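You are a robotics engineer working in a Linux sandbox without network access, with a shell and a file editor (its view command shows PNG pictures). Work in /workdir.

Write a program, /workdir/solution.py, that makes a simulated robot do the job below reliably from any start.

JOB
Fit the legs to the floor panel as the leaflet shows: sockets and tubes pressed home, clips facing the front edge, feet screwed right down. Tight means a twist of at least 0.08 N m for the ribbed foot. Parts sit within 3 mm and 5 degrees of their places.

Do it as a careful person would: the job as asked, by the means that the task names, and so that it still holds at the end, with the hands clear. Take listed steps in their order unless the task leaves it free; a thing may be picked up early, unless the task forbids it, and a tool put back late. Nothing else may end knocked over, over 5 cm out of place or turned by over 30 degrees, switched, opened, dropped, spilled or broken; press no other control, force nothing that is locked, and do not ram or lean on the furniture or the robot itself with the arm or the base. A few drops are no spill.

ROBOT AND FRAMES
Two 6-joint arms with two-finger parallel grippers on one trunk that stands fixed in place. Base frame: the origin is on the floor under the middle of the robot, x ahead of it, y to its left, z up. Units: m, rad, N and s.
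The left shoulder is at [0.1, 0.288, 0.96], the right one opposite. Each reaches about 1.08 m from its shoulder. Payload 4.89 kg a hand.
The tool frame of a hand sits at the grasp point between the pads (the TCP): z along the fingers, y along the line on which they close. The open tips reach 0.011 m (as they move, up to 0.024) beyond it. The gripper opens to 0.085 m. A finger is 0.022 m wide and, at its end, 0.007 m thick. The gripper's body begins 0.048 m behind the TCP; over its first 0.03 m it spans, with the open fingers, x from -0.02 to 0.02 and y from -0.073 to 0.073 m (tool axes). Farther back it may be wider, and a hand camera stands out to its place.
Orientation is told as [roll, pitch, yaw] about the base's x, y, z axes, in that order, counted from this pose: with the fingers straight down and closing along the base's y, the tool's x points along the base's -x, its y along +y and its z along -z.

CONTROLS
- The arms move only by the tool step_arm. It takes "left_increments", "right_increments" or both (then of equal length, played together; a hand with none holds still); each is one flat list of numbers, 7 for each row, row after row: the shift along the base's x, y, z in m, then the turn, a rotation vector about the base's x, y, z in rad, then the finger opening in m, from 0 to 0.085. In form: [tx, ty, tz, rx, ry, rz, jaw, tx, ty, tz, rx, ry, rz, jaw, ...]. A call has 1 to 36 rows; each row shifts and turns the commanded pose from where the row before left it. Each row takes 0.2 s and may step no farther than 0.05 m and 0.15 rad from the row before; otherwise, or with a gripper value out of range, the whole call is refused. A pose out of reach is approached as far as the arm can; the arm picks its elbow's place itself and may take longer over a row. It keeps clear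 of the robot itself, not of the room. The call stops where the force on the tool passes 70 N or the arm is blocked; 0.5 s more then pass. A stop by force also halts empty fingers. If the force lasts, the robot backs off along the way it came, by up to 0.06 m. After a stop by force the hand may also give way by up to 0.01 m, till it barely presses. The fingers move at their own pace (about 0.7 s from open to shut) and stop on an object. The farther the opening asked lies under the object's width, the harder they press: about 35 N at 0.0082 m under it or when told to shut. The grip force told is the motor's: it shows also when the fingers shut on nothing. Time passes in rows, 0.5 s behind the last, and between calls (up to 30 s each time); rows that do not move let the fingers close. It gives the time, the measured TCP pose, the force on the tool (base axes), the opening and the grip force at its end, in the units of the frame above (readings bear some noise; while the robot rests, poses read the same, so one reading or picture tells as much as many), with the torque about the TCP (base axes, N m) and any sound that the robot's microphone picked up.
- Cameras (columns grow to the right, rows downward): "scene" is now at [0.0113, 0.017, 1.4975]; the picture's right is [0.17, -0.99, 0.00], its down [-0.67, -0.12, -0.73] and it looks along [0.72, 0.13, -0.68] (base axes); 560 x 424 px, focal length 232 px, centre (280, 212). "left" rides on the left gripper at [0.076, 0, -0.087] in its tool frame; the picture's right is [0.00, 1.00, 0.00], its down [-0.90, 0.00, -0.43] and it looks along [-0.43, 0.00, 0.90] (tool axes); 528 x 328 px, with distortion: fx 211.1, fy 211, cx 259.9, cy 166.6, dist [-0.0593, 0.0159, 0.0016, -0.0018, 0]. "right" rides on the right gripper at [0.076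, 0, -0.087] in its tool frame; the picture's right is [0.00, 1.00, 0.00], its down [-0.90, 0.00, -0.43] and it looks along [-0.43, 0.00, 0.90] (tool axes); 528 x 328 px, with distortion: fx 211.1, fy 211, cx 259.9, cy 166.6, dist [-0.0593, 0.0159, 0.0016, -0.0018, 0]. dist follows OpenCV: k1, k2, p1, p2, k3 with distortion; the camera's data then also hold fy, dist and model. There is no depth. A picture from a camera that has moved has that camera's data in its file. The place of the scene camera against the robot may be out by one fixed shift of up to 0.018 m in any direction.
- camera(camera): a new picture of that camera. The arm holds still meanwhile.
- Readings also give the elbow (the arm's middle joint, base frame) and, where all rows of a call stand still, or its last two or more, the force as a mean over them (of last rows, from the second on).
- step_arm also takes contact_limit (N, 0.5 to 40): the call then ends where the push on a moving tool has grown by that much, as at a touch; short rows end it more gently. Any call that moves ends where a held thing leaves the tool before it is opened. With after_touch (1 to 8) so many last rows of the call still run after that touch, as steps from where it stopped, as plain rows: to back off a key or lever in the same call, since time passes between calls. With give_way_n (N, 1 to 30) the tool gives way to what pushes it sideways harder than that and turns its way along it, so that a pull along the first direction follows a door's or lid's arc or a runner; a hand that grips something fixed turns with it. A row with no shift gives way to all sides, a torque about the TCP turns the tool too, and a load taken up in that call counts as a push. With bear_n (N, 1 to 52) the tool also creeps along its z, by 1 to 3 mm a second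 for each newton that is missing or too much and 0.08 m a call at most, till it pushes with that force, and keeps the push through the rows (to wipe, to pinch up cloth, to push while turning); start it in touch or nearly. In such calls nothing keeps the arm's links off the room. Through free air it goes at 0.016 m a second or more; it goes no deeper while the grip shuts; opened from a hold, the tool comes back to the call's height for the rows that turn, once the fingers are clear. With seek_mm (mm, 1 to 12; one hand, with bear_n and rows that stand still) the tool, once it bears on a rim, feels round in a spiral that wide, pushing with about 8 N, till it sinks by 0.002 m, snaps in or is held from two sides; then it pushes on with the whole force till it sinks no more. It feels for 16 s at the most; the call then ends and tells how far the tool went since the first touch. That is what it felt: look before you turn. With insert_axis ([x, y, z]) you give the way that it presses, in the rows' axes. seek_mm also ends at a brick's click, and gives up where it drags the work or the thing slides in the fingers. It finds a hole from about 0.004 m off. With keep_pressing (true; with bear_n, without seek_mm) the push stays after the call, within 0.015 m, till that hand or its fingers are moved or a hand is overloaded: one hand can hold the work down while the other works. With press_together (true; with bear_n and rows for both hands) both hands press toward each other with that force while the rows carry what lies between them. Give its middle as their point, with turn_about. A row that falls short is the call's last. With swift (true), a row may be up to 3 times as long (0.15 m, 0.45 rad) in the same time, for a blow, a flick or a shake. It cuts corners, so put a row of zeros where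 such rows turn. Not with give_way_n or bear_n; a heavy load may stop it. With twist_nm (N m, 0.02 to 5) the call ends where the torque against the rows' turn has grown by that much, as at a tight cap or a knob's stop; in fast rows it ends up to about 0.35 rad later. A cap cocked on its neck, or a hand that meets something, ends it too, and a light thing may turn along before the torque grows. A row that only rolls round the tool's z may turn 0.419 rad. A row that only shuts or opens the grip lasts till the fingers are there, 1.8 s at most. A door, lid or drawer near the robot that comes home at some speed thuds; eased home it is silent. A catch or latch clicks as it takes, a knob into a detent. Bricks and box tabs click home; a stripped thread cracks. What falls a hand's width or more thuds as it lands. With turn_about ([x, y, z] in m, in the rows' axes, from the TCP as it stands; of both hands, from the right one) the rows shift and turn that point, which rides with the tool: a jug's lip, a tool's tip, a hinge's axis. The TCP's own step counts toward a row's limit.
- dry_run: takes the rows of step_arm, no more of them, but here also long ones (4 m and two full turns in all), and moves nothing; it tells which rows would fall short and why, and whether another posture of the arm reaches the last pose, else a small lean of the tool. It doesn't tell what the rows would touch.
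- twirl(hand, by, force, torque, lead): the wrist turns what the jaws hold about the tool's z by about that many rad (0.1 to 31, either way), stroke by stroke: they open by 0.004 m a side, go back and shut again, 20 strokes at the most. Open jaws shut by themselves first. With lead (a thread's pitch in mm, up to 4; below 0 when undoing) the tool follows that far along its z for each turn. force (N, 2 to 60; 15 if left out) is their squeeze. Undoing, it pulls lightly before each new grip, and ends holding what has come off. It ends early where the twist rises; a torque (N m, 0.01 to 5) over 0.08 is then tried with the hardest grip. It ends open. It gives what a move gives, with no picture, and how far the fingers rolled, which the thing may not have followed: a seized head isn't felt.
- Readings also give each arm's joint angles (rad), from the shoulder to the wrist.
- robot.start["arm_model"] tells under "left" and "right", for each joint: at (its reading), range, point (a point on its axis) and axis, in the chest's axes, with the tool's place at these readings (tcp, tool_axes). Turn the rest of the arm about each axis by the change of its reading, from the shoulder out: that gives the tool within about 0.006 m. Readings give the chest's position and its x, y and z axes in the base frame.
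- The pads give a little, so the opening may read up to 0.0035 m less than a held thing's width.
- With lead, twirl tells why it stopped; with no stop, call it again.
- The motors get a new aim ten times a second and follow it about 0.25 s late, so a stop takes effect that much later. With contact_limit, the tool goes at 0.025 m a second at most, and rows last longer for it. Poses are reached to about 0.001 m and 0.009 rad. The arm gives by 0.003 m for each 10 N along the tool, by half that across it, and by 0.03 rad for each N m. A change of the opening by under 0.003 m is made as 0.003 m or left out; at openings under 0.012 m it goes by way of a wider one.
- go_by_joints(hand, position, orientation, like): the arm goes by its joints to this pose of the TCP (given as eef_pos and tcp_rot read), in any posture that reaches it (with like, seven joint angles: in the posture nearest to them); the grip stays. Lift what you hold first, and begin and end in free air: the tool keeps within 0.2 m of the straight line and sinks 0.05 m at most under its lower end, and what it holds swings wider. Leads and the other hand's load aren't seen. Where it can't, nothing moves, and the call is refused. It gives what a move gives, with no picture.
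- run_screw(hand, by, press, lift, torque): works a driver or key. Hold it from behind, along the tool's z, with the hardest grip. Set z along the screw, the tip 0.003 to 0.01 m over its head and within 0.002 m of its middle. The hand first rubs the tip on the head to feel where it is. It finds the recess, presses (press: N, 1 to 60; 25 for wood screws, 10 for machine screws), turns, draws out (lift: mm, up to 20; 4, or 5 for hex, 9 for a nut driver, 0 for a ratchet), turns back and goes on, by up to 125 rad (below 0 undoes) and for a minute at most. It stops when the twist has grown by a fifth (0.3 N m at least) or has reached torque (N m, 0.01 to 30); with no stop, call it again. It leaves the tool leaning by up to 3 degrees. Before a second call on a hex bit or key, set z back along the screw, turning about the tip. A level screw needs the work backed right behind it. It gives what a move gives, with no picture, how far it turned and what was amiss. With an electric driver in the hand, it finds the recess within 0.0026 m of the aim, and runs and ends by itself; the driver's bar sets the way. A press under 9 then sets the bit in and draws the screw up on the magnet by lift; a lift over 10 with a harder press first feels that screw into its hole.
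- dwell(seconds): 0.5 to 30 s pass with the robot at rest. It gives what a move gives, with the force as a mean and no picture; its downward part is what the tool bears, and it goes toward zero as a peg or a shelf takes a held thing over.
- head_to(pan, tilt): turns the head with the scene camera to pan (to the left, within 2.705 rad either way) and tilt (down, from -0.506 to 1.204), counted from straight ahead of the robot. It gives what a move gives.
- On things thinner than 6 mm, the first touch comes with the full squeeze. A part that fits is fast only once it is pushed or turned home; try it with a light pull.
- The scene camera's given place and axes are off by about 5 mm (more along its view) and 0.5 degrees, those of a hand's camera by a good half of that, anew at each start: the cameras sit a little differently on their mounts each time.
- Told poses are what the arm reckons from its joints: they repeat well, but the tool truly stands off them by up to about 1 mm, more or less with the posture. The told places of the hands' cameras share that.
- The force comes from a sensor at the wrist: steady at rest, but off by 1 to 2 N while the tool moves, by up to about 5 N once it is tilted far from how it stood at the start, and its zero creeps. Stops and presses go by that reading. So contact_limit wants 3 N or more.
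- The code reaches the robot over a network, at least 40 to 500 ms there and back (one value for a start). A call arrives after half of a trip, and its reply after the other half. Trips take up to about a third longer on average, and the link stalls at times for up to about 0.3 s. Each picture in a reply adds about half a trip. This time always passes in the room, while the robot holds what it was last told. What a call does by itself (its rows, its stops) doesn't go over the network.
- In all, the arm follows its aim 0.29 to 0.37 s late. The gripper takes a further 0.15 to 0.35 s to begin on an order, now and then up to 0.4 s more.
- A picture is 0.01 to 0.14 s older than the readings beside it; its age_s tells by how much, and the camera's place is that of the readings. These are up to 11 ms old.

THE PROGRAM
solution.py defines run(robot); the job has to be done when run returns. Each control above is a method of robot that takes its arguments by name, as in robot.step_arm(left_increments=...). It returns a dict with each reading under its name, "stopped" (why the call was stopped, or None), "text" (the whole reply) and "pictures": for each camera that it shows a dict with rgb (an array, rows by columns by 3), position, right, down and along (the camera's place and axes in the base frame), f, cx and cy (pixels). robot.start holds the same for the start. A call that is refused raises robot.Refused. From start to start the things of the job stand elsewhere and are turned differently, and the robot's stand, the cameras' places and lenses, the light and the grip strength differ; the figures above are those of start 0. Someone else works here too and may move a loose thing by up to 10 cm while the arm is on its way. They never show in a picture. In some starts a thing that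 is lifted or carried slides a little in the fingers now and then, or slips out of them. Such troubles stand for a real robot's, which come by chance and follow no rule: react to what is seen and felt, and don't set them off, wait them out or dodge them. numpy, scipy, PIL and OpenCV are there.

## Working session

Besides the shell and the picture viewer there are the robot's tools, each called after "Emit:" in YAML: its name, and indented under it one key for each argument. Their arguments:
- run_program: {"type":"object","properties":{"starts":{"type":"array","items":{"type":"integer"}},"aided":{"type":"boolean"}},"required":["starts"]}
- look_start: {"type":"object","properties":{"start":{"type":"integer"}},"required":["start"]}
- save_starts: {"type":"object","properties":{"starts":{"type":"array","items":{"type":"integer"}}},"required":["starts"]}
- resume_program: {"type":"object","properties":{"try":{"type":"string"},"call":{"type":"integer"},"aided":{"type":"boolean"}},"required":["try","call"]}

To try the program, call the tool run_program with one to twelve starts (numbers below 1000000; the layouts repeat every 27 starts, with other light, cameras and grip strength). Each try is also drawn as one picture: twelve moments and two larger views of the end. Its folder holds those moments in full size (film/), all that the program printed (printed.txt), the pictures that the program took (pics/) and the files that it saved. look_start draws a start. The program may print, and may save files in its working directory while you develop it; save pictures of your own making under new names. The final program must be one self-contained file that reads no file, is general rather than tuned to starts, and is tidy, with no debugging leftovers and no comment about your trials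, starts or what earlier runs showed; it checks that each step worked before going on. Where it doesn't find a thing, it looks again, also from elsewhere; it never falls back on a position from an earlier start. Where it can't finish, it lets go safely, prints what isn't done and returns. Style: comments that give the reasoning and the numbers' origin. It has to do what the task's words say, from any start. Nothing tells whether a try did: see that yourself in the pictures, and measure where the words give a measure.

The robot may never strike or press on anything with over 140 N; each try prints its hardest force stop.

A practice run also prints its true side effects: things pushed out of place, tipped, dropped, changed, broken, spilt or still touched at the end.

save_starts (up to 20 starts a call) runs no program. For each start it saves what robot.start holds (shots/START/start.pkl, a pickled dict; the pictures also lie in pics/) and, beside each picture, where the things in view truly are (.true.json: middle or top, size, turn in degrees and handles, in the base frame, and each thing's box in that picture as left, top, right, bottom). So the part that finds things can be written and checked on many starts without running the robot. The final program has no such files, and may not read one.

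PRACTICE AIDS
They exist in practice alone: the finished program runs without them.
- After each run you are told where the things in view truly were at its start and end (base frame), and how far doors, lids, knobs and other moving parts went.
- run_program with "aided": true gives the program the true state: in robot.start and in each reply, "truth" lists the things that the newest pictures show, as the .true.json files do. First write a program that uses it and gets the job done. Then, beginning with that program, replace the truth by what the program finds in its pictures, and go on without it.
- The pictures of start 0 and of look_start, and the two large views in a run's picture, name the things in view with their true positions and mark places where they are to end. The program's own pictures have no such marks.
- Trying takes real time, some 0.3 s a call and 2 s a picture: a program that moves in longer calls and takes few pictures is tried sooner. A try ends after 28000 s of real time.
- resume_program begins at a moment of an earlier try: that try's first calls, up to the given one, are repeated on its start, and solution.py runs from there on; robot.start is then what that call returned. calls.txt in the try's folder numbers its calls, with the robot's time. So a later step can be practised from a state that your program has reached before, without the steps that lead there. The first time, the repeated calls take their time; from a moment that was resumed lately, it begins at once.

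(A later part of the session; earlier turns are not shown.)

```bash
cd /workdir && cat src/50_job.py
```

```text
# ---------------------------------------------------------------- the job

# Where the left hand looks from, in the panel's frame, with its heading and lean in degrees. The right
# hand's places mirror them. The first two sets pass well over a finished leg.
OVER_KIT = [(-0.06, 0.31, 0.23, 0, 0), (0, 0.31, 0.19, -30, 0), (-0.03, 0.05, 0.22, 0, 0)]
FROM_ELSEWHERE = [(-0.1, 0.42, 0.21, 60, 0), (0, 0.17, 0.2, -80, 0), (-0.14, 0.2, 0.21, 0, -15)]
ROUND_HOLES = [(-0.04, 0.12, 0.13, 115, 0), (-0.06, 0.12, 0.13, 0, 30), (-0.09, 0.12, 0.13, 0, -20),
               (-0.04, 0.12, 0.13, -115, 0)]
# Where to feel for an opening that was missed: twice on the aim, then on two rings round it.
PECKS = np.vstack([np.zeros((2, 3)), ring(0.0013, 0, 6), ring(0.0024, 0, 10)])
ATTEMPTS = 6    # at each step


def plane(first, second, reach_first, reach_second, step):
    """Shifts on a grid along two directions."""
    grid = product(np.arange(*reach_first, step), np.arange(*reach_second, step))
    return np.array(list(grid)) @ [first, second]


class Job:
    def __init__(self, robot):
        self.arms = [Arm(robot, "left"), Arm(robot, "right")]
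        self.troubles = (Trouble, robot.Refused)
        self.bench = None
        self.shaken = None  # the leg that was in work when a trouble came, till stock has been taken

    # ---- getting about

    def park(self, arm):
        """Rest the hand in front of its own shoulder, short of the bench and well above it."""
        rest = Pose(arm.base + [0.46, 0.12 * np.sign(arm.base[1]), 0.08], 0.0, 0.0)
        if np.linalg.norm(arm.pose.point - rest.point) > 0.02:
            arm.go(*([rest] if self.bench is None else self.bench.route(arm, rest, arm.jaw)), within=0.01)

    def travel(self, arm, goal, jaw=None, within=0.002):
        """Bring the hand to the goal, with the other one out of the way."""
        jaw = arm.jaw if jaw is None else jaw
        self.park(self.arms[arm is self.arms[0]])
        arm.go(*([goal] if self.bench is None else self.bench.route(arm, goal, jaw)), jaw=jaw, within=within)

    def look_from(self, arm, pose):
        self.travel(arm, arm.within_reach(pose), 0.085, within=0.01)
        return arm.look()

    def lift_off(self, arm, leg):
        top = max(part.origin[2] for part in leg.parts.values())
        arm.go(arm.within_reach(arm.pose.at_height(max(arm.pose.point[2], top + 0.04))), within=0.004)

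    # ---- finding things

    def seek_panel(self):
        """Sweep the space in front of the robot, from the height of its rest, till the panel shows."""
        for ahead, aside in product((0.72, 0.6, 0.8), (0.2, 0.0, -0.2, 0.45, -0.45)):
            arm = self.arms[aside < 0]
            panel = find_panel(self.look_from(arm, Pose(np.array([ahead, aside, arm.base[2] + 0.08]), 0.0, 0.0)))
            if panel is not None:
                return panel
        raise Trouble("the floor panel is nowhere to be seen")

    def look_round(self, spots):
        """A list of views for each hand."""
        panel = self.bench.panel
        tag(self, "survey")
        return [[self.look_from(arm, Pose(panel.to_base([x, side * y, z]), panel.heading + side * heading * DEG,
                                          lean * DEG))
                 for x, y, z, heading, lean in spots] for arm, side in zip(self.arms, (1, -1))]

    def find_missing(self, views, fallen):
        """Look for the parts that are not accounted for, where they wait or also in any other attitude."""
        bench = self.bench
        for kind in filter(bench.missing, COUNTS):
            layouts = bench.layouts(kind, False) + (bench.layouts(kind, True) if fallen else [])
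            bench.loose += find_parts(views, layouts, bench.parts(), bench.missing(kind),
                                      bench.resting if fallen else None)

    def survey(self):
        """Find the panel and the parts, and how the two cameras truly sit."""
        for arm in self.arms:
            self.park(arm)
        self.bench = Bench(self.seek_panel())
        views = self.look_round(OVER_KIT + ROUND_HOLES)
        self.bench.panel, mounts = calibrate(views, self.bench.panel)
        for arm, own, mount in zip(self.arms, views, mounts):
            arm.mount, arm.tint = mount, tint_of(own, self.bench.panel)
            for view in own:
                view.correct(arm.mount, arm.tint)
        kit = [view for own in views for view in own[:len(OVER_KIT)]]
        self.find_missing(kit, fallen=False)
        self.bench.add_stands()
        self.find_missing(kit, fallen=True)
        log_survey(self)

    def take_stock(self, leg):
        """See anew how far the leg is built and where the loose parts are."""
        bench, views = self.bench, []
        for spots in (OVER_KIT, FROM_ELSEWHERE):
            views += sum(self.look_round(spots), [])
            bench.loose = [part for part in bench.loose if score(views, part, bench.parts([part])) > SURE]
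            # The part in work may have dropped into its place, or the one under it have come off.
            for index in reversed(range(min(leg.done + 1, len(leg.kinds)))):
                kind = leg.kinds[index]
                part, merit = bench.find_on_leg(views, kind, leg)
                log_on_leg(self, leg, part, merit)
                if merit > (GLIMPSED if kind in leg.parts else FOUND):
                    leg.parts[kind] = part
                    break
                leg.parts.pop(kind, None)
                leg.done = min(leg.done, index)
            self.find_missing(views, fallen=True)
            log_stock(self)
            if not any(map(bench.missing, KINDS)):
                return

    def look_again(self, arm, part, least):
        """The loose part as the hand over it now sees it."""
        bench = self.bench
        turns = np.outer(DEG * np.arange(-30, 31, 10) if part.kind is CLIP or not part.upright else [0], UP)
        shifts = plane(level(0), level(np.pi / 2), (-0.024, 0.025), (-0.024, 0.025), 0.002)
        tag(self, part.kind.name + "_near")
        spread = [0.004, 0.004, 0.0004, 0, 0, 0.15 * (len(turns) > 1)]     # one view tells only where it has slid
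        found = follow(arm.look(), part, turns, shifts, spread, np.eye(3), bench.parts([part]), least)
        log_part(self, arm, "near", found)
        bench.loose.remove(part)
        if found is None:
            raise Trouble("the %s is no longer where it was" % part.kind.name)
        bench.loose.append(found)
        return found

    def look_in_hand(self, arm, view):
        """Find how the held part sits. It can only slide along the pads and turn between them."""
        part, across = arm.held(), arm.tool.axes[:, 1]
        frame = np.column_stack([np.cross(across, UP), across, UP])
        spread = [0.002, 0.0015, 0.002, 0.005, 0.03, 0.1 * (part.kind is CLIP)]
        shifts = plane(frame[:, 0], UP, (-0.012, 0.0125), (-0.018, 0.0065), 0.0015)
        behind = [other for other in self.bench.parts() if other.kind.black and part.kind.black]
        found = follow(view, part, np.outer(DEG * np.arange(-30, 31, 3), across), shifts, spread, frame, behind, GLIMPSED)
        log_part(self, arm, "held", found)
        if found is None:
            raise Trouble("the %s is not in the hand as it was taken" % part.kind.name)
        arm.hold(found)
        arm.jaw_middle.append(arm.load.origin[1])

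    def look_at_leg(self, view, leg, part, others):
        """Find a part of the leg, or its hole, and take the leg to stand there."""
        shifts = plane(level(0), level(np.pi / 2), (-0.006, 0.0065), (-0.006, 0.0065), 0.001)
        found = follow(view, part, [np.zeros(3)], shifts, [0.002, 0.002, 0.0002, 0.005, 0.005, 0], np.eye(3), others,
                       GLIMPSED if part.kind is FOOT else FOUND)
        log_part(self, None, "leg", found)
        if found is None:
            raise Trouble("the %s %s is not to be seen in its place" % (leg.name, part.kind.name))
        leg.offset[:2] += (found.origin - self.bench.seat(leg, 0))[:2]
        return found

    # ---- taking a part to its place

    def choose(self, kind, leg):
        """The nearest loose part of this kind. Fallen ones go first, while there is most room round them."""
        parts = [part for part in self.bench.loose if part.kind is kind]
        if not parts:
            raise Trouble("no %s is left to be seen" % kind.name)
        return min(parts, key=lambda part: (part.upright, gap_xy(part.origin, self.bench.seat(leg, 0))))

    def fetch(self, part, leg):
        """Take the part, by way of the panel's middle if need be. Returns the arm and its pose at the leg."""
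        bench, least = self.bench, FOUND if part.upright else GLIMPSED
        for _ in range(8):
            plan = bench.plan_fitting(self.arms, part, leg) or bench.plan_turning(self.arms, part)
            log_plan(self, plan)
            arm = plan.arm
            self.travel(arm, plan.take.shifted(UP * 0.045), plan.jaw)
            # Someone may move it while the arm is on its way, so the grip waits for a look that finds no change.
            before, part = part, self.look_again(arm, part, least)
            if np.linalg.norm(part.skin() - before.skin(), axis=1).max() > 0.004:
                continue
            take = plan.take._replace(point=part.to_base(before.to_own(plan.take.point)))
            arm.go(take.shifted(UP * 0.03), within=0.0008)
            if arm.feel_to(take, limit=6) and (arm.pose.point - take.point)[2] > 0.003:
                raise Trouble("the fingers met something on the way down to the %s" % part.kind.name)
            arm.take(part)
            bench.loose.remove(part)
            arm.go(arm.pose.shifted(UP * 0.035), step=0.012)
            if plan.laid is None:
                return arm, plan.put
            part, least = plan.laid, SURE   # it may tip over when it is let go
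            self.set_down(arm, plan.put, part)
        raise Trouble("the %s cannot be taken so that it would fit" % part.kind.name)

    def set_down(self, arm, pose, part):
        """Lower the load till it rests, as this part, and let go."""
        self.travel(arm, pose.shifted(UP * 0.035), within=0.001)
        arm.feel_to(pose.shifted(-UP * 0.003), limit=3.5)
        log(arm, "set down %.1f" % (1000 * (arm.pose.point - pose.point)[2]))
        arm.let_go()
        self.bench.loose.append(part)
        arm.go(pose.shifted(UP * 0.045), step=0.015)

    def aim(self, arm, leg, put):
        """See the held part and its opening in one picture, in which the arm's own errors cancel.

        Returns the hand's pose that holds the part upright and, for a clip, facing the front.
        """
        bench, kind = self.bench, arm.load.kind
        # From here the camera sees the opening past a socket's flange or a clip's plate.
        ahead = {SOCKET: 0.012, CLIP: 0.04}.get(kind, 0) * level(put.heading)
        self.travel(arm, arm.within_reach(arm.lower_end_at(put, bench.seat(leg, kind.mouth + 0.065) + ahead)))
        tag(self, kind.name + "_held")
        view = arm.look()
        self.look_in_hand(arm, view)
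        under = {SOCKET: HOLE, TUBE: SOCKET}.get(kind, TUBE)
        self.look_at_leg(view, leg, Part(under, bench.seat(leg, kind.mouth)),
                         bench.parts([leg.parts.get(under)]) + [arm.held()])
        forward = arm.held(put).axes[:, 2] @ level(put.heading)
        if abs(forward) > 1.5 * DEG:    # less is within the error of seeing it
            put = put._replace(lean=put.lean + np.arcsin(forward))
        if kind is CLIP:
            put = put._replace(heading=put.heading + wrap(bench.panel.heading + np.pi - arm.held(put).heading))
        return put

    def insert(self, arm, leg, put):
        """Lower the held part into its place, as far as it goes freely. Returns the sensor's zero."""
        bench, kind = self.bench, arm.load.kind
        for count, aside in enumerate(PECKS):
            if count < 2:
                put = self.aim(arm, leg, put)
            goal = bench.seat(leg, kind.mouth + 0.004) + aside
            arm.go(arm.lower_end_at(put, goal + UP * 0.004), step=0.02)
            arm.nudge(goal - arm.held().lower_end)
            log(arm, "miss %s" % (1000 * (goal - arm.held().lower_end)).round(1))
            zero = arm.force
            # The push fits go on till they meet their catch.
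            rest = kind.home + LET_GO[kind] - 0.004 * kind.black
            touched = arm.feel_to(arm.pose.shifted(UP * (rest - bench.height(leg, arm.held().origin))))
            depth = kind.mouth - bench.height(leg, arm.held().lower_end)
            log(arm, "peck %d touched %s depth %.1f %s" % (count, touched, 1000 * depth, (arm.force - zero).round(1)))
            if not touched or depth > 0.004:
                return zero
            arm.nudge(UP * 0.008)
        raise Trouble("the %s does not go into its place" % kind.name)

    def place(self, kind, leg):
        arm, put = self.fetch(self.choose(kind, leg), leg)
        if kind.black:
            leg.sounds.clear()
        zero = self.insert(arm, leg, put)
        if kind is SOCKET:
            self.press(arm, leg, zero)
        leg.parts[kind] = Part(kind, self.bench.seat(leg, kind.home + THREAD * (kind is FOOT)),
                               turn(UP * arm.held().heading))
        arm.let_go()
        self.lift_off(arm, leg)

    # ---- pressing home

    def press(self, arm, leg, zero):
        """Press straight down, harder and harder, till it snaps. Sockets take 19 N and tubes 15 N."""
        pushed = np.zeros(3)
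        for push in (8, 14, 19, 23, 27, 31, 35):
            pushed += arm.bear(push, zero)
            if leg.snapped:
                break
        log(arm, "pressed %d %s" % (push, leg.sounds))
        arm.nudge(-pushed)

    def press_on_rim(self, leg, kind):
        """Press the socket or the tube home with the fingertips on its rim, where they cannot slip."""
        bench, jaw = self.bench, 2 * kind.bore - 0.004
        arm, pose = bench.stance_over(self.arms, leg, kind.home + 0.01, jaw)
        pose = tips_at(bench.seat(leg, kind.home), pose.heading, pose.lean, jaw)
        self.travel(arm, arm.within_reach(pose.shifted(UP * 0.03)), jaw)
        arm.go(pose.shifted(UP * 0.009), within=0.0008)
        zero = arm.weigh()
        if not arm.feel_to(pose.shifted(-UP * 0.006)) or (arm.pose.point - pose.point)[2] > 0.007:
            raise Trouble("the fingertips do not find the %s %s ready to press" % (leg.name, kind.name))
        log(arm, "rim %.1f" % (1000 * (arm.pose.point - pose.point)[2]))
        self.press(arm, leg, zero)
        log(arm, "rim after %.1f %s" % (1000 * (arm.pose.point - pose.point)[2], (arm.force - zero).round(1)))
        arm.nudge(UP * 0.008)
        self.lift_off(arm, leg)
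        if not leg.snapped:
            raise Trouble("the %s %s does not snap home" % (leg.name, kind.name))

    def press_from_side(self, leg):
        """Press the tube home again under its foot. A push on the foot does not do it."""
        arm, grip, back = self.bench.stance_beside(self.arms, leg)
        log(arm, "SIDE %s" % (grip,))
        self.travel(arm, back, 0.046)
        try:
            arm.go(grip, step=0.015, within=0.0007)
            zero = arm.weigh()
            arm.set_jaws(0)
            arm.weigh()
            self.press(arm, leg, zero)
        finally:
            arm.set_jaws(0.046)
            arm.go(back, step=0.015)
        arm.go(back.shifted(UP * 0.09))

    # ---- screwing a foot down

    def stroke_range(self, leg):
        """The arm, the least lean that leaves it a good stroke, and the headings between which that runs."""
        point = self.bench.seat(leg, FOOT.home + THREAD + 0.02)
        options = []
        for lean, arm in product(DEG * np.array([0, 10, 15, 20, 25]), self.arms):
            middle, ends = arm.outward(point), []
            for way in (0.05, -0.05):
                heading = middle
                while (arm.reaches(Pose(point, heading + way, lean), spare=0.009)
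                       and (lean == 0 or abs(heading - middle) < 1.3)):
                    heading += way
                ends.append(heading)
            merit = min(ends[0] - ends[1], 2.1) - 0.1 * lean - 0.01 * gap_xy(point, arm.base)
            options.append((merit, (arm, lean, *ends)))
        return max(options, key=lambda option: option[0])[1]

    def run_down(self, leg):
        """Spin the foot down with the fingertips resting on its top.

        A tube jumps out of its catch at 2.5 N sideways on the foot. A grip that is half a millimetre
        off gives that much, but fingertips that bear with 3 N slip first.
        """
        bench, jaw, push = self.bench, 0.036, 3.2
        arm, lean, first, last = self.stroke_range(leg)
        push = variant(self, leg, push)
        log(arm, "strokes %.2f %.2f %.2f" % (lean, first, last))

        def tips(height, heading):
            return tips_at(bench.seat(leg, height), heading, lean, jaw)

        def height():
            return (arm.pose.point - tips(0, 0).point)[2]

        def sweep(start, end, sink):
            count = int(abs(end - start) / 0.14) + 1
            tools = [tips(-sink * t, start + (end - start) * t).tool for t in np.linspace(0, 1, count + 1)]
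            return [[*(b.origin - a.origin), 0, 0, (end - start) / count, jaw] for a, b in zip(tools, tools[1:])]

        top = bench.height(leg, leg.parts[FOOT].origin)
        self.travel(arm, arm.within_reach(tips(top + 0.02, first)), jaw)
        arm.go(tips(top + 0.006, first), within=0.0007)
        zero = arm.weigh()
        if not arm.feel_to(tips(FOOT.home - 0.004, first), limit=3.5):
            raise Trouble("the fingertips found no foot on the %s leg" % leg.name)
        heights, rows = [height()], []
        home = heights[0] - (top - FOOT.home)
        log(arm, "top %.1f" % (1000 * (heights[0] - top)))
        full = PITCH * (first - last) / (2 * np.pi)
        for _ in range(int(THREAD / full) + 8):
            down = 0.0005 * (push - (arm.force - zero)[2])     # the hand gives half a millimetre a newton
            sink = np.clip(heights[-1] - home, 0, full)
            arm.run_rows(rows + [[0, 0, -down, 0, 0, 0, jaw]] + sweep(first, last, sink) + [[0] * 6 + [jaw]] * 2)
            heights.append(height())
            log(arm, "left %.1f sank %.1f %s %s" % (1000 * (heights[-1] - home), 1000 * (heights[-2] - heights[-1]), (arm.force - zero).round(1), leg.sounds))
            if heights[-2] - home < 0.3 * full + 0.0003:
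                break
            rows = ([[0, 0, 0.006, 0, 0, 0, jaw], [0] * 6 + [jaw]] + sweep(last, first, 0)
                    + [[0] * 6 + [jaw]] + [[0, 0, -0.003, 0, 0, 0, jaw]] * 2)
        arm.nudge(UP * 0.008)
        leg.parts[FOOT] = Part(FOOT, bench.seat(leg, FOOT.home + max(heights[-1] - home, 0)))

    def tighten(self, leg):
        """Grip the foot and turn it on in small steps. Returns whether the twist rose well over 0.08 N m."""
        bench, jaw = self.bench, 2 * FOOT.steps[0][0] + 0.014
        arm, lean, first, last = self.stroke_range(leg)
        foot = leg.parts[FOOT]
        grip = Pose(foot.to_base([0, 0, -FOOT.pinch]), (first + last) / 2 + 0.2, lean)
        self.travel(arm, grip.shifted(UP * 0.028), jaw)
        arm.go(grip, step=0.015, within=0.001)
        tag(self, "foot_low")
        foot = self.look_at_leg(arm.look(), leg, foot, [])
        # The jaws centre what they hold, so the parts held so far show where the camera sees their middle.
        grip = grip._replace(point=foot.to_base([0, 0, -FOOT.pinch]) - np.median(arm.jaw_middle) * arm.tool.axes[:, 1])
        for _ in range(4):
            off = (grip.point - arm.pose.point) @ arm.tool.axes[:, 1]
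            log(arm, "off %.2f (middle %.2f)" % (1000 * off, 1000 * np.median(arm.jaw_middle)))
            if abs(off) < 0.00025:
                break
            arm.nudge(UP * 0.004)
            arm.nudge(grip.point - arm.pose.point)
        no_twist, tight = arm.twist, False
        zero = arm.force
        arm.set_jaws(0)
        log(arm, "gripped %s %s" % (((arm.force - zero) @ arm.tool.axes).round(1), leg.sounds))
        for _ in range(24):
            if tight or not leg.snapped:
                break
            arm.run_rows([[0, 0, 0, 0, 0, -0.02, 0]])
            tight = arm.twist - no_twist > 0.25
            log(arm, "twist %.2f %s" % (arm.twist - no_twist, ((arm.force - zero) @ arm.tool.axes).round(1)))
        arm.set_jaws(jaw)
        self.lift_off(arm, leg)
        log(arm, "tight %s %s" % (tight, leg.sounds))
        return tight

    def screw_home(self, leg):
        """A loose tube only turns with its foot, so it is pressed home again whenever it has popped."""
        tight, down = False, False
        for _ in range(10):
            if not down:
                self.run_down(leg)
            if not leg.snapped:
                self.press_from_side(leg)
            if leg.snapped and not tight:
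                tight = self.tighten(leg)
            down = tight or not leg.snapped
            if tight and leg.snapped:
                return
        raise Trouble("the %s foot does not come tight" % leg.name)

    # ---- turning a clip to the front

    def square_clip(self, leg):
        """See that the clip is down and faces the front. If not, swing it round with its plate between the jaws."""
        bench, ahead = self.bench, self.bench.panel.heading
        arm = min(self.arms, key=lambda arm: gap_xy(bench.seat(leg, 0), arm.base))

        def before(angle, gap, height=CLIP.home + 0.004, lean=25 * DEG):
            return Pose(bench.seat(leg, height) - gap * level(ahead + angle), ahead + angle, lean)

        for _ in range(5):
            tag(self, "final")
            view = self.look_from(arm, before(0, 0.08, 0.1, 15 * DEG))
            clip, merit = bench.find_on_leg([view], CLIP, leg)
            log_on_leg(self, leg, clip, merit)
            if merit < GLIMPSED:
                raise Trouble("the %s clip is not to be seen in its place" % leg.name)
            leg.parts[CLIP] = clip
            leg.offset[:2] += (clip.origin - bench.seat(leg, 0))[:2]
            askew = wrap(clip.heading + np.pi - ahead)
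            if abs(askew) < 2.5 * DEG:  # half of what is allowed, and three times the error of seeing it
                return
            # The jaws leave the 44 mm plate a millimetre of play, which is a degree either way.
            arm.go(before(askew, 0.08), jaw=0.06)
            if arm.feel_to(before(askew, 0.04)):
                raise Trouble("the fingers met something on the way to the %s clip" % leg.name)
            arm.set_jaws(0.045)
            end = -np.sign(askew) * DEG
            arm.go(*(before(angle, 0.04) for angle in np.linspace(askew, end, 5)), within=0.0007)
            arm.set_jaws(0.06)
            arm.go(before(end, 0.08))
        raise Trouble("the %s clip does not turn to the front" % leg.name)

    # ---- the order of work

    def fit(self, leg, last):
        """Build the leg up to this kind of part."""
        for kind in leg.kinds[leg.done:]:
            if KINDS.index(kind) > KINDS.index(last):
                break
            log_step(self, kind, leg)
            if kind not in leg.parts:
                self.place(kind, leg)
            if kind is CLIP:
                self.square_clip(leg)
            if kind is FOOT:
                self.screw_home(leg)
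            elif not leg.snapped:
                self.press_on_rim(leg, SOCKET if kind is SOCKET else TUBE)
            leg.done += 1
            log_leg(self, leg)

    def finish(self, leg):
        """A tube that turned with its foot may have dragged its clip round."""
        self.fit(leg, FOOT)
        for _ in range(3 if CLIP in leg.kinds else 0):
            self.square_clip(leg)
            if leg.snapped:
                return
            self.press_from_side(leg)
        if not leg.snapped:
            raise Trouble("the %s tube does not stay home" % leg.name)

    def free_hands(self):
        """Put back what is held, open the jaws and rise clear of the legs."""
        for arm in self.arms:
            if arm.load is not None:
                try:
                    self.set_down(arm, *arm.source)
                except self.troubles as trouble:
                    print("Trouble:", trouble)
            arm.let_go()
            clear = self.bench.panel.origin[2] + 0.19
            if arm.pose.point[2] < clear:
                arm.go(*(arm.within_reach(arm.pose.at_height(z)) for z in np.linspace(arm.pose.point[2], clear, 4)),
                       within=0.01)

    def attempt(self, step, leg, *more):
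        """Do a step on the leg, taking stock anew after each trouble. Returns whether it came off."""
        for arm in self.arms:
            arm.sounds = leg.sounds
        for _ in range(ATTEMPTS):
            try:
                if self.shaken:
                    self.free_hands()
                    self.take_stock(self.shaken)
                    self.shaken = None
                step(leg, *more)
                return True
            except self.troubles as trouble:
                print("Trouble:", trouble)
                self.shaken = self.shaken or leg
        return False

    def build(self):
        """Fit all of one kind before the next, as the leaflet has it. Returns what is left undone."""
        self.survey()
        legs = self.bench.legs
        for kind in KINDS:
            legs = [leg for leg in legs if self.attempt(self.fit, leg, kind)]
        legs = [leg for leg in legs if self.attempt(self.finish, leg)]
        return ["the %s leg's %s" % (leg.name, ", ".join(kind.name for kind in leg.kinds[leg.done:]) or "last check")
                for leg in self.bench.legs if leg not in legs]

    def run(self):
        try:
            undone = self.build()
        except self.troubles as trouble:
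            undone = ["all four legs, as %s" % trouble]
        try:
            if self.shaken:
                self.free_hands()
            for arm in self.arms:
                self.park(arm)
        except self.troubles as trouble:
            undone.append("parking the hands, as %s" % trouble)
        print("Not done: " + "; ".join(undone) if undone else "All four legs are fitted.")


def run(robot):
    Job(robot).run()
```

```bash
cd /workdir && cat src/30_vision.py
```

```text
# ---------------------------------------------------------------- the hand cameras

class View:
    """One picture of a hand camera, with the place it was taken from."""

    def __init__(self, picture, tool, opening, mount, tint):
        self.told = Body(picture["position"], np.array([picture[k] for k in ("right", "down", "along")]).T)
        self.lens = np.array([[picture["f"], 0, picture["cx"]], [0, picture["fy"], picture["cy"]], [0, 0, 1]])
        self.dist = np.array(picture["dist"], float)
        self.tool, self.opening = tool, opening
        self.rgb = cv2.GaussianBlur(picture["rgb"].astype(np.float32), (0, 0), 0.7)
        self.log = np.log(self.rgb + 8)     # for ratios of colours, which shade leaves alone
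        self.soft = np.sqrt(self.rgb) / 4   # for edges: lifts those in shade, but not the grain there
        self.correct(mount, tint)

    def correct(self, mount, tint):
        self.mount_as(mount)
        self.hand = self.cover([self.tool.to_base(piece) for piece in hand_pieces(self.opening)], grow=2)
        self.masks = {}
        # Against the panel's colour (the tint), black parts are under 0.6 times as bright. The grey and
        # white ones are about as bright, with 1.5 times the blue to their red; the label has 3.7 times.
        red, green, blue = np.moveaxis(np.float32(self.log - tint), -1, 0)
        grey = np.clip((0.32 - abs(blue - red - 0.4)) / 0.1, 0, 1)
        self.coloured = {True: np.clip((-0.3 - green) / 0.2, 0, 1), False: np.clip((green + 0.65) / 0.2, 0, 1) * grey}

    def mount_as(self, mount):
        """Take the camera to sit off its told place by this shift and turn, in its own axes."""
        self.camera = Body(self.told.to_base(mount[:3]), self.told.axes @ turn(mount[3:]))

    def project(self, points):
        own = self.camera.to_own(points)
        depth = np.maximum(own[..., 2], 0.01)
        x, y = (np.clip(own[..., i] / depth, -2, 2) for i in (0, 1))
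        k1, k2, p1, p2, k3 = self.dist
        rr = x * x + y * y
        gain = 1 + rr * (k1 + rr * (k2 + rr * k3))
        bent = (x * gain + 2 * p1 * x * y + p2 * (rr + 2 * x * x), y * gain + p1 * (rr + 2 * y * y) + 2 * p2 * x * y)
        return np.stack(bent, axis=-1) * np.diag(self.lens)[:2] + self.lens[:2, 2]

    def rays(self, pixels):
        flat = cv2.undistortPoints(np.array(pixels, float).reshape(-1, 1, 2), self.lens, self.dist)[:, 0]
        return unit(np.column_stack([flat, np.ones(len(flat))])) @ self.camera.axes.T

    def on_level(self, pixels, z):
        rays = self.rays(pixels)
        return self.camera.origin + rays * ((z - self.camera.origin[2]) / rays[:, 2:])

    def pixel_size(self, point):
        return self.camera.to_own(point)[..., 2] / self.lens[0, 0]

    def cover(self, pieces, grow=0):
        """The pixels that these convex pieces cover."""
        mask = np.zeros(self.rgb.shape[:2], np.uint8)
        for corners in pieces:
            cv2.fillConvexPoly(mask, cv2.convexHull(np.int32(16 * self.project(corners))), 1, shift=4)
        return cv2.dilate(mask, np.ones((2 * grow + 1,) * 2, np.uint8))

    def taken_by(self, parts):
        """The pixels that the hand and these parts take up."""
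        key = tuple(parts)
        if key not in self.masks:
            self.masks[key] = self.hand | self.cover([piece for part in parts for piece in part.pieces()], grow=1)
        return self.masks[key]

    def free(self, pixels, parts=()):
        """Which of the pixels lie in the picture, clear of the hand and of these parts."""
        return sample(self.taken_by(parts), pixels, beyond=1) == 0


def sample(image, pixels, beyond=0):
    """The image's values at these pixels."""
    flat = np.float32(pixels).reshape(-1, 2)
    # OpenCV takes maps of under 32768 rows, so the list is folded.
    folded = np.resize(flat, (len(flat) // 256 + 1, 256, 2))
    values = cv2.remap(image, folded, None, cv2.INTER_LINEAR if image.dtype == np.float32 else cv2.INTER_NEAREST,
                       borderMode=cv2.BORDER_CONSTANT, borderValue=(beyond,) * 3)
    return values.reshape(-1, *image.shape[2:])[:len(flat)].reshape(*np.shape(pixels)[:-1], *image.shape[2:])


def box_corners(box):
    return np.array(list(product(*np.transpose(box))))


def hand_pieces(opening):
    """The hand as its own camera sees it: a pad and a linkage on each side, and the palm."""
    half, tip = opening / 2, tip_reach(opening)
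    pad = box_corners([[-0.011, half + 0.001, tip - 0.04], [0.011, half + 0.008, tip]])
    knuckle = box_corners([[-0.011, half + 0.004, tip - 0.05], [0.011, half + 0.019, tip - 0.036]])
    root = box_corners([[-0.018, 0.012, -0.07], [0.018, half + 0.03, tip - 0.06]])
    finger = [np.concatenate([pad, knuckle]), np.concatenate([knuckle, root])]
    palm = box_corners([[-0.02, -0.04, -0.07], [0.02, 0.04, -0.055]])
    return [palm] + [piece * [1, side, 1] for piece in finger for side in (-1, 1)]


# ---------------------------------------------------------------- finding the panel

LABEL = np.array([[-0.1, y, 0] for y in (-0.042, -0.038, 0.038, 0.042)])  # the blue ends of FRONT


def dark_spots(view):
    """The middle (pixels) and the longer width of each small dark spot on a reddish ground."""
    red = view.rgb[..., 0]
    ground = cv2.morphologyEx(red, cv2.MORPH_CLOSE, np.ones((31, 31), np.uint8))
    # A hole's wall has about half the face's brightness, so its edge is at three quarters.
    count, labels, boxes, middles = cv2.connectedComponentsWithStats(np.uint8(red < 0.7 * ground))
    spots = []
    for label in range(1, count):
        left, top, width, height, area = boxes[label]
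        if area < 10 or max(width, height) > 30:
            continue
        rows, columns = np.nonzero(labels[top:top + height, left:left + width] == label)
        short, long = 4 * np.sqrt(np.linalg.eigvalsh(np.cov(rows, columns)) + 1e-6)
        around = middles[label] + ring(long / 2 + 3, 0, 12)[:, :2]
        colour = sample(view.log, around)
        if (area > 0.9 * np.pi * short * long / 4 and short > 0.3 * long and view.free(around).all()
                and np.ptp(colour[:, 0]) < 0.5 and (colour[:, 0] - colour[:, 2]).min() > 0.1):
            spots.append((*middles[label], long))
    return np.reshape(spots, (-1, 3))


def match_holes(view, spots, panel, within):
    """Pairs of a hole's index and the spot that shows it."""
    pairs = []
    for index, hole in enumerate(panel.to_base(HOLES)):
        size = view.pixel_size(hole)
        for spot in spots:
            if (np.hypot(*(spot[:2] - view.project(hole))) * size < within
                    and 0.7 < spot[2] * size / (2 * HOLE_RADIUS) < 1.6):
                pairs.append((index, spot[:2]))
    return pairs


def find_panel(view):
    """The panel, from a view of its blue label and of three holes or more; None without that.

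    Any two spots are tried as the front holes. Their known spacing gives the panel's height.
    """
    spots = dark_spots(view)
    spacing = HOLES[3, 1] - HOLES[2, 1]
    for right, left in permutations(spots[:, :2], 2):
        a, b = view.on_level([right, left], view.camera.origin[2] - 1) - view.camera.origin
        depth = spacing / np.linalg.norm(b - a)
        panel = Body(np.zeros(3), turn(UP * (heading_of(b - a) - np.pi / 2)))
        panel.origin = view.camera.origin + depth * a - panel.axes @ HOLES[2]
        colour = sample(view.log, view.project(panel.to_base(LABEL)))
        if np.median(colour[:, 2] - colour[:, 0]) > 0.2 and len(match_holes(view, spots, panel, 0.008)) >= 3:
            return panel
    return None


def tint_of(views, panel):
    """The panel's colour in these views, as a reference for the camera's exposure and colour cast."""
    face = panel.to_base(list(product(np.linspace(-0.05, 0.05, 5), np.linspace(-0.1, 0.1, 9), [0])))
    colours = [sample(view.log, view.project(face))[view.free(view.project(face))] for view in views]
    return np.median(np.concatenate(colours), axis=0)


def calibrate(views, panel):
    """Fit the panel's place and each camera's mount to the holes seen in these views of each hand.

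    The mounts are told to about 3 mm and 0.3 degrees, and a socket has to be set within 1 mm.
    Returns the panel and the mounts.
    """
    sightings = [(hand, view, *pair) for hand, own in enumerate(views) for view in own
                 for pair in match_holes(view, dark_spots(view), panel, 0.015)]
    spread = np.tile([0.003, 0.003, 0.004, 0.006, 0.006, 0.006], len(views))

    def unpack(x):
        return (Body(panel.origin + 0.01 * x[:3], panel.axes @ turn(UP * 0.01 * x[3])),
                (x[4:] * spread).reshape(-1, 6))

    def misses(x):
        body, mounts = unpack(x)
        errors = [x[4:]]
        for hand, view, index, pixel in sightings:
            view.mount_as(mounts[hand])
            hole = body.to_base(HOLES[index])
            # A third of a pixel for the spot, and 0.4 mm for where the arm truly stands.
            errors.append((view.project(hole) - pixel) / np.hypot(0.3, 0.0004 / view.pixel_size(hole)))
        return np.concatenate(errors)

    fit = least_squares(misses, np.zeros(4 + len(spread)), loss="cauchy", f_scale=2.0)
    calibrate.info = (len(sightings), np.sqrt(np.mean(misses(fit.x)[len(spread):] ** 2)), fit)
    return unpack(fit.x)


# ---------------------------------------------------------------- finding the parts

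EDGE = 0.1          # a clear edge: a step of a thirtieth of the range, several times the grain
SHOWN = 0.5         # the share of an outline that has to be in view
GLIMPSED = 0.42     # the score that will do for a part that is known to be there, but half hidden
FOUND = 0.58        # the score from which an outline is taken for the part
SURE = 0.75         # and from which it cannot be that part in another attitude
Outline = namedtuple("Outline", "points pixels normals inner")


def trace(view, corners, spacing):
    """Evenly spaced points round the outline of a convex piece, with their pixels and normals."""
    own = view.camera.to_own(corners)
    flat = np.float32(own[:, :2] / np.maximum(own[:, 2:], 0.01))
    loop = cv2.convexHull(flat, returnPoints=False)[:, 0]
    loop = np.append(loop, loop[0])
    along = np.append(0, np.cumsum(np.linalg.norm(np.diff(flat[loop], axis=0), axis=1))) * view.lens[0, 0]
    stops = np.linspace(0, along[-1], int(np.clip(along[-1] / spacing, 8, 150)), endpoint=False)
    points = np.column_stack([np.interp(stops, along, corners[loop, i]) for i in range(3)])
    pixels = view.project(points)
    normals = unit((np.roll(pixels, -1, axis=0) - np.roll(pixels, 1, axis=0)) @ [[0, -1], [1, 0]] + 1e-9)
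    return points, pixels, normals


def outline(view, part, spacing=2.5):
    """Where the part's edges should lie in the view: its silhouette, and the inner ring on its end."""
    pieces = part.pieces()
    if part.kind is CLIP and abs(part.axes[2, 2]) > 0.9:
        # Either way up, a clip's walls fade into their own shadow. Its top faces stand out.
        heights = [part.to_own(corners)[:, 2] * part.axes[2, 2] for corners in pieces]
        pieces = [corners[z > z.mean()] for corners, z in zip(pieces, heights)]
    whole, loops, faces = view.cover(pieces), [], []
    ends = {1: 0, -1: -part.length} if len(part.kind.steps) == 1 else {1: 0}
    for way, z in ends.items():
        if part.kind.bore and way * unit(part.to_own(view.camera.origin) - UP * z)[2] > 0.3:
            points, pixels, normals = trace(view, part.to_base(ring(part.kind.bore, z, 32)), spacing)
            loops.append((points, pixels, normals, np.ones(len(points), bool)))
            faces.append(z)
    for corners in pieces:
        points, pixels, normals = trace(view, corners, spacing)
        outer = sample(whole, pixels + 1.5 * normals) == 0
        for z in faces if part.kind.black else ():
            # The rim of a black part shines, and may be lighter or darker than what lies behind it.
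            outer &= abs(part.to_own(points)[:, 2] - z) > 0.0005
        loops.append((points[outer], pixels[outer], normals[outer], np.zeros(outer.sum(), bool)))
    return Outline(*map(np.concatenate, zip(*loops)))


def edge_sense(kind, step):
    """The change of colour to expect across the kind's edge: from dark to light for the black ones."""
    return np.full(3, 1 / 3) if kind.black else unit(step + 1e-6) / np.sqrt(3)


def visible(view, line, pixels, part, others):
    """Which pixels of the outline are of use: other parts spoil a silhouette, and nearer ones an inner ring."""
    depths = view.pixel_size([body.origin for body in [part, *others]])
    nearer = [other for other, depth in zip(others, depths[1:]) if depth < depths[0]]
    return np.where(line.inner, view.free(pixels, nearer), view.free(pixels + line.normals, others))


def tally(view, part, others, shifts=np.zeros((1, 3))):
    """For each shift of the part, the share of its outline that matches and the share that can be seen."""
    line = outline(view, part, spacing=4)
    pixels = view.project(line.points + shifts[:, None])
    steps = np.diff([sample(view.soft, pixels + way * line.normals) for way in (-4, -1.3, 1.3, 4)], axis=0)
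    within, across, without = (steps * edge_sense(part.kind, steps[1])).sum(axis=-1)
    # It has to be the edge itself, not the flank of a stronger one beside it.
    match = np.clip(across / (1.5 * np.maximum(EDGE, np.maximum(within, without))), 0, 1)
    # Inside a clip's ring lies the ground, so its colour is taken from outside that edge.
    side = np.where(line.inner & (part.kind is CLIP), 1.0, -1.5)[:, None]
    match *= 0.3 + 0.7 * sample(view.coloured[part.kind.black], pixels + side * line.normals)
    # Each direction of edge counts alike, or a tube's long sides would outvote its ends.
    alike = np.exp(8 * (line.normals @ line.normals.T - 1)) * (line.inner == line.inner[:, None])
    weights = 1 / alike.sum(axis=1)
    seen = visible(view, line, pixels, part, others) * weights / weights.sum()
    return (match * seen).sum(axis=1), seen.sum(axis=1)


def score(views, part, others=()):
    """The share of the outline that matches, over the views. Most of it has to show in one of them."""
    match, seen = np.array([tally(view, part, others) for view in views])[..., 0].T
    return match.sum() / (seen.sum() + 1e-9) * min(1, seen.max() / SHOWN)


def refine(views, part, spread, frame=np.eye(3), others=(), reach=(5, 4, 3, 2, 2)):
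    """Move the part's outline onto the nearest edges in the views, reaching so many pixels for them.

    The spread is how far its place may be off, along and about the frame's axes.
    """
    start, x, spread = part, np.zeros(6), np.array(spread)
    for width in reach:
        rows, misses, weights = [], [], []
        for view in views:
            line = outline(view, part)
            seen = visible(view, line, line.pixels, part, others)
            points, pixels, normals, inner = (field[seen] for field in line)
            if not len(points):
                continue
            offsets = np.arange(-width - 1, width + 1.01, 0.25)
            profile = sample(view.soft, pixels[:, None] + offsets[:, None] * normals[:, None])
            steps, offsets = profile[:, 8:] - profile[:, :-8], offsets[5:-5]
            steps = (steps * edge_sense(part.kind, steps)).sum(axis=-1)
            peaks = (steps[:, 1:-1] >= steps[:, :-2]) & (steps[:, 1:-1] >= steps[:, 2:])
            merit = np.minimum(steps[:, 1:-1], 3 * EDGE) * peaks * np.exp(-(offsets / width) ** 2)
            misses.append(offsets[merit.argmax(axis=1)])
            weights.append(np.clip(merit.max(axis=1) / EDGE - 0.4, 0, 1))
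            moves = [*frame.T, *(np.cross(axis, points - part.middle) for axis in frame.T)]
            slopes = [((view.project(points + 1e-4 * move) - pixels) * normals).sum(axis=1) / 1e-4 for move in moves]
            # Blur moves all of an edge outward or inward alike, so each may swell by a third of a pixel.
            rows.append(np.column_stack([np.transpose(slopes) * spread, 0.3 * inner, 0.3 * ~inner]))
        if not rows:
            break
        rows, misses, weights = map(np.concatenate, (rows, misses, weights))
        change = np.zeros(8)
        for scale in (width, width / 2, width / 4, width / 4):
            trusted = rows.T * weights / (1 + ((misses - rows @ change) / scale) ** 2)
            change = np.linalg.solve(trusted @ rows + np.eye(8), trusted @ misses - np.append(x, [0, 0]))
        x += change[:6]
        part = start.moved(frame @ (x * spread)[:3], frame @ (x * spread)[3:])
    return part


def slid(views, part, others, shifts):
    """The best score that the part gets with one of these shifts, and the part so shifted."""
    match, seen = np.sum([tally(view, part, others, shifts) for view in views], axis=0)
    scores = match / np.maximum(seen, SHOWN * len(views))
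    return scores.max(), part.moved(shifts[scores.argmax()])


def ranked(guesses):
    """The parts of these pairs of a score and a part, best first."""
    return [part for _, part in sorted(guesses, key=lambda guess: -guess[0])]


def proposals(view, template, origins, others):
    """Scores and copies of the template at the best of these origins, one for each 4 cm square.

    Within a square the silhouette hardly changes, so it is drawn once and slid about.
    """
    fits = cv2.dilate(view.coloured[template.kind.black], np.ones((3, 3))) * (view.taken_by(others) == 0)
    probes = template.skin()[::5] - template.origin
    origins = origins[unit(view.camera.to_own(origins))[:, 2] > 0.8]   # well inside the picture
    for some, share in ((probes[::4], 0.2), (probes, 0.4)):
        origins = origins[sample(fits, view.project(origins[:, None] + some)).mean(axis=1) > share]
    squares = np.floor(origins[:, :2] / 0.04) @ [1, 1000]
    for square in np.unique(squares):
        near = origins[squares == square]
        part = Part(template.kind, near.mean(axis=0), template.axes)
        yield slid([view], part, others, near - part.origin)


def any_attitude(views, guess, others):
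    """The best fit near the guess in whatever attitude, for a part that something props up.

    Turns about 20 degrees apart are tried, and then smaller ones round the best of them.
    """
    views = [view for view in views if view.free(view.project(guess.skin())).mean() > 0.3] or views
    grid = np.array(list(product(range(-4, 5), repeat=3)))
    wide = Rotation.random(600 if guess.kind is CLIP else 120, random_state=0).as_rotvec()
    best = [guess]
    for turns, step in ((wide, 0.004), (0.1 * wide[:12], 0.003)):
        tried = [slid(views, part.moved(0, rotation), others, step * grid)
                 for part in best for rotation in [np.zeros(3), *turns]]
        fitted = [refine(views, part, [0.01] * 3 + [0.3] * 3, others=others) for part in ranked(tried)[:12]]
        best = ranked((score(views, part, others), part) for part in fitted)[:4]
    return best[0]


def band_up(views, part):
    """The part, or a tube turned end for end if its grey band shows better that way."""
    if part.kind is not TUBE:
        return part

    def band(tube):
        steps = []
        for view in views:
            facing = TUBE.steps[0][0] * unit(tube.to_own(view.camera.origin) * [1, 1, 0])
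            pixels = view.project(tube.to_base([facing - UP * depth for depth in (0.003, BAND, 2 * BAND)]))
            if view.free(pixels).all():
                steps.append(sample(view.log, pixels)[:, 1] @ [-0.5, 1, -0.5])
        return np.median(steps) if steps else 0.1

    return max(part, part.moved(0, np.pi * part.axes[:, 1]), key=band)


def find_parts(views, layouts, known, count, resting=None):
    """Up to so many parts that are not among the known ones, best first.

    The layouts are pairs of a template and the origins at which it may be. Given a test of whether
    a part can rest as it is seen, any attitude is tried as well, at the four likeliest spots.
    """
    guesses = ranked(guess for view, layout in product(views, layouts) for guess in proposals(view, *layout, known)
                     if guess[0] > 0.4)
    found = []
    while len(found) < count:
        others = known + found
        guesses = [part for part in guesses if not any(part.overlaps(other) for other in others)]
        likely = ranked((score(views, part, others), part) for part in guesses[:80])[:8]
        fitted = [refine(views, part, part.freedom(), part.frame(), others) for part in likely]
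        if resting:
            spots = []
            for part in guesses:
                if len(spots) < 4 and all(gap_xy(part.middle, spot.middle) > 0.035 for spot in spots):
                    spots.append(part)
            fitted += filter(resting, (any_attitude(views, spot, others) for spot in spots))
        best = max(fitted, key=lambda part: score(views, part, others), default=None)
        find_parts.info.append(0 if best is None else score(views, best, others))
        if best is None or score(views, best, others) < (FOUND if resting else SURE):
            break
        found.append(band_up(views, best))
    return found
find_parts.info = []


def follow(view, part, turns, shifts, spread, frame, others, least):
    """Find the part again, where it was or turned and shifted by one of these. None if it is gone."""
    elsewhere = ranked(slid([view], part.moved(0, rotation), others, shifts) for rotation in turns)[0]
    stayed, moved = (refine([view], guess, spread, frame, others) for guess in (part, elsewhere))
    best = moved if score([view], moved, others) > score([view], stayed, others) + 0.05 else stayed
    follow.info = (score([view], stayed, others), score([view], moved, others), tally(view, best, others)[1][0])
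    return best if score([view], best, others) >= least else None
```

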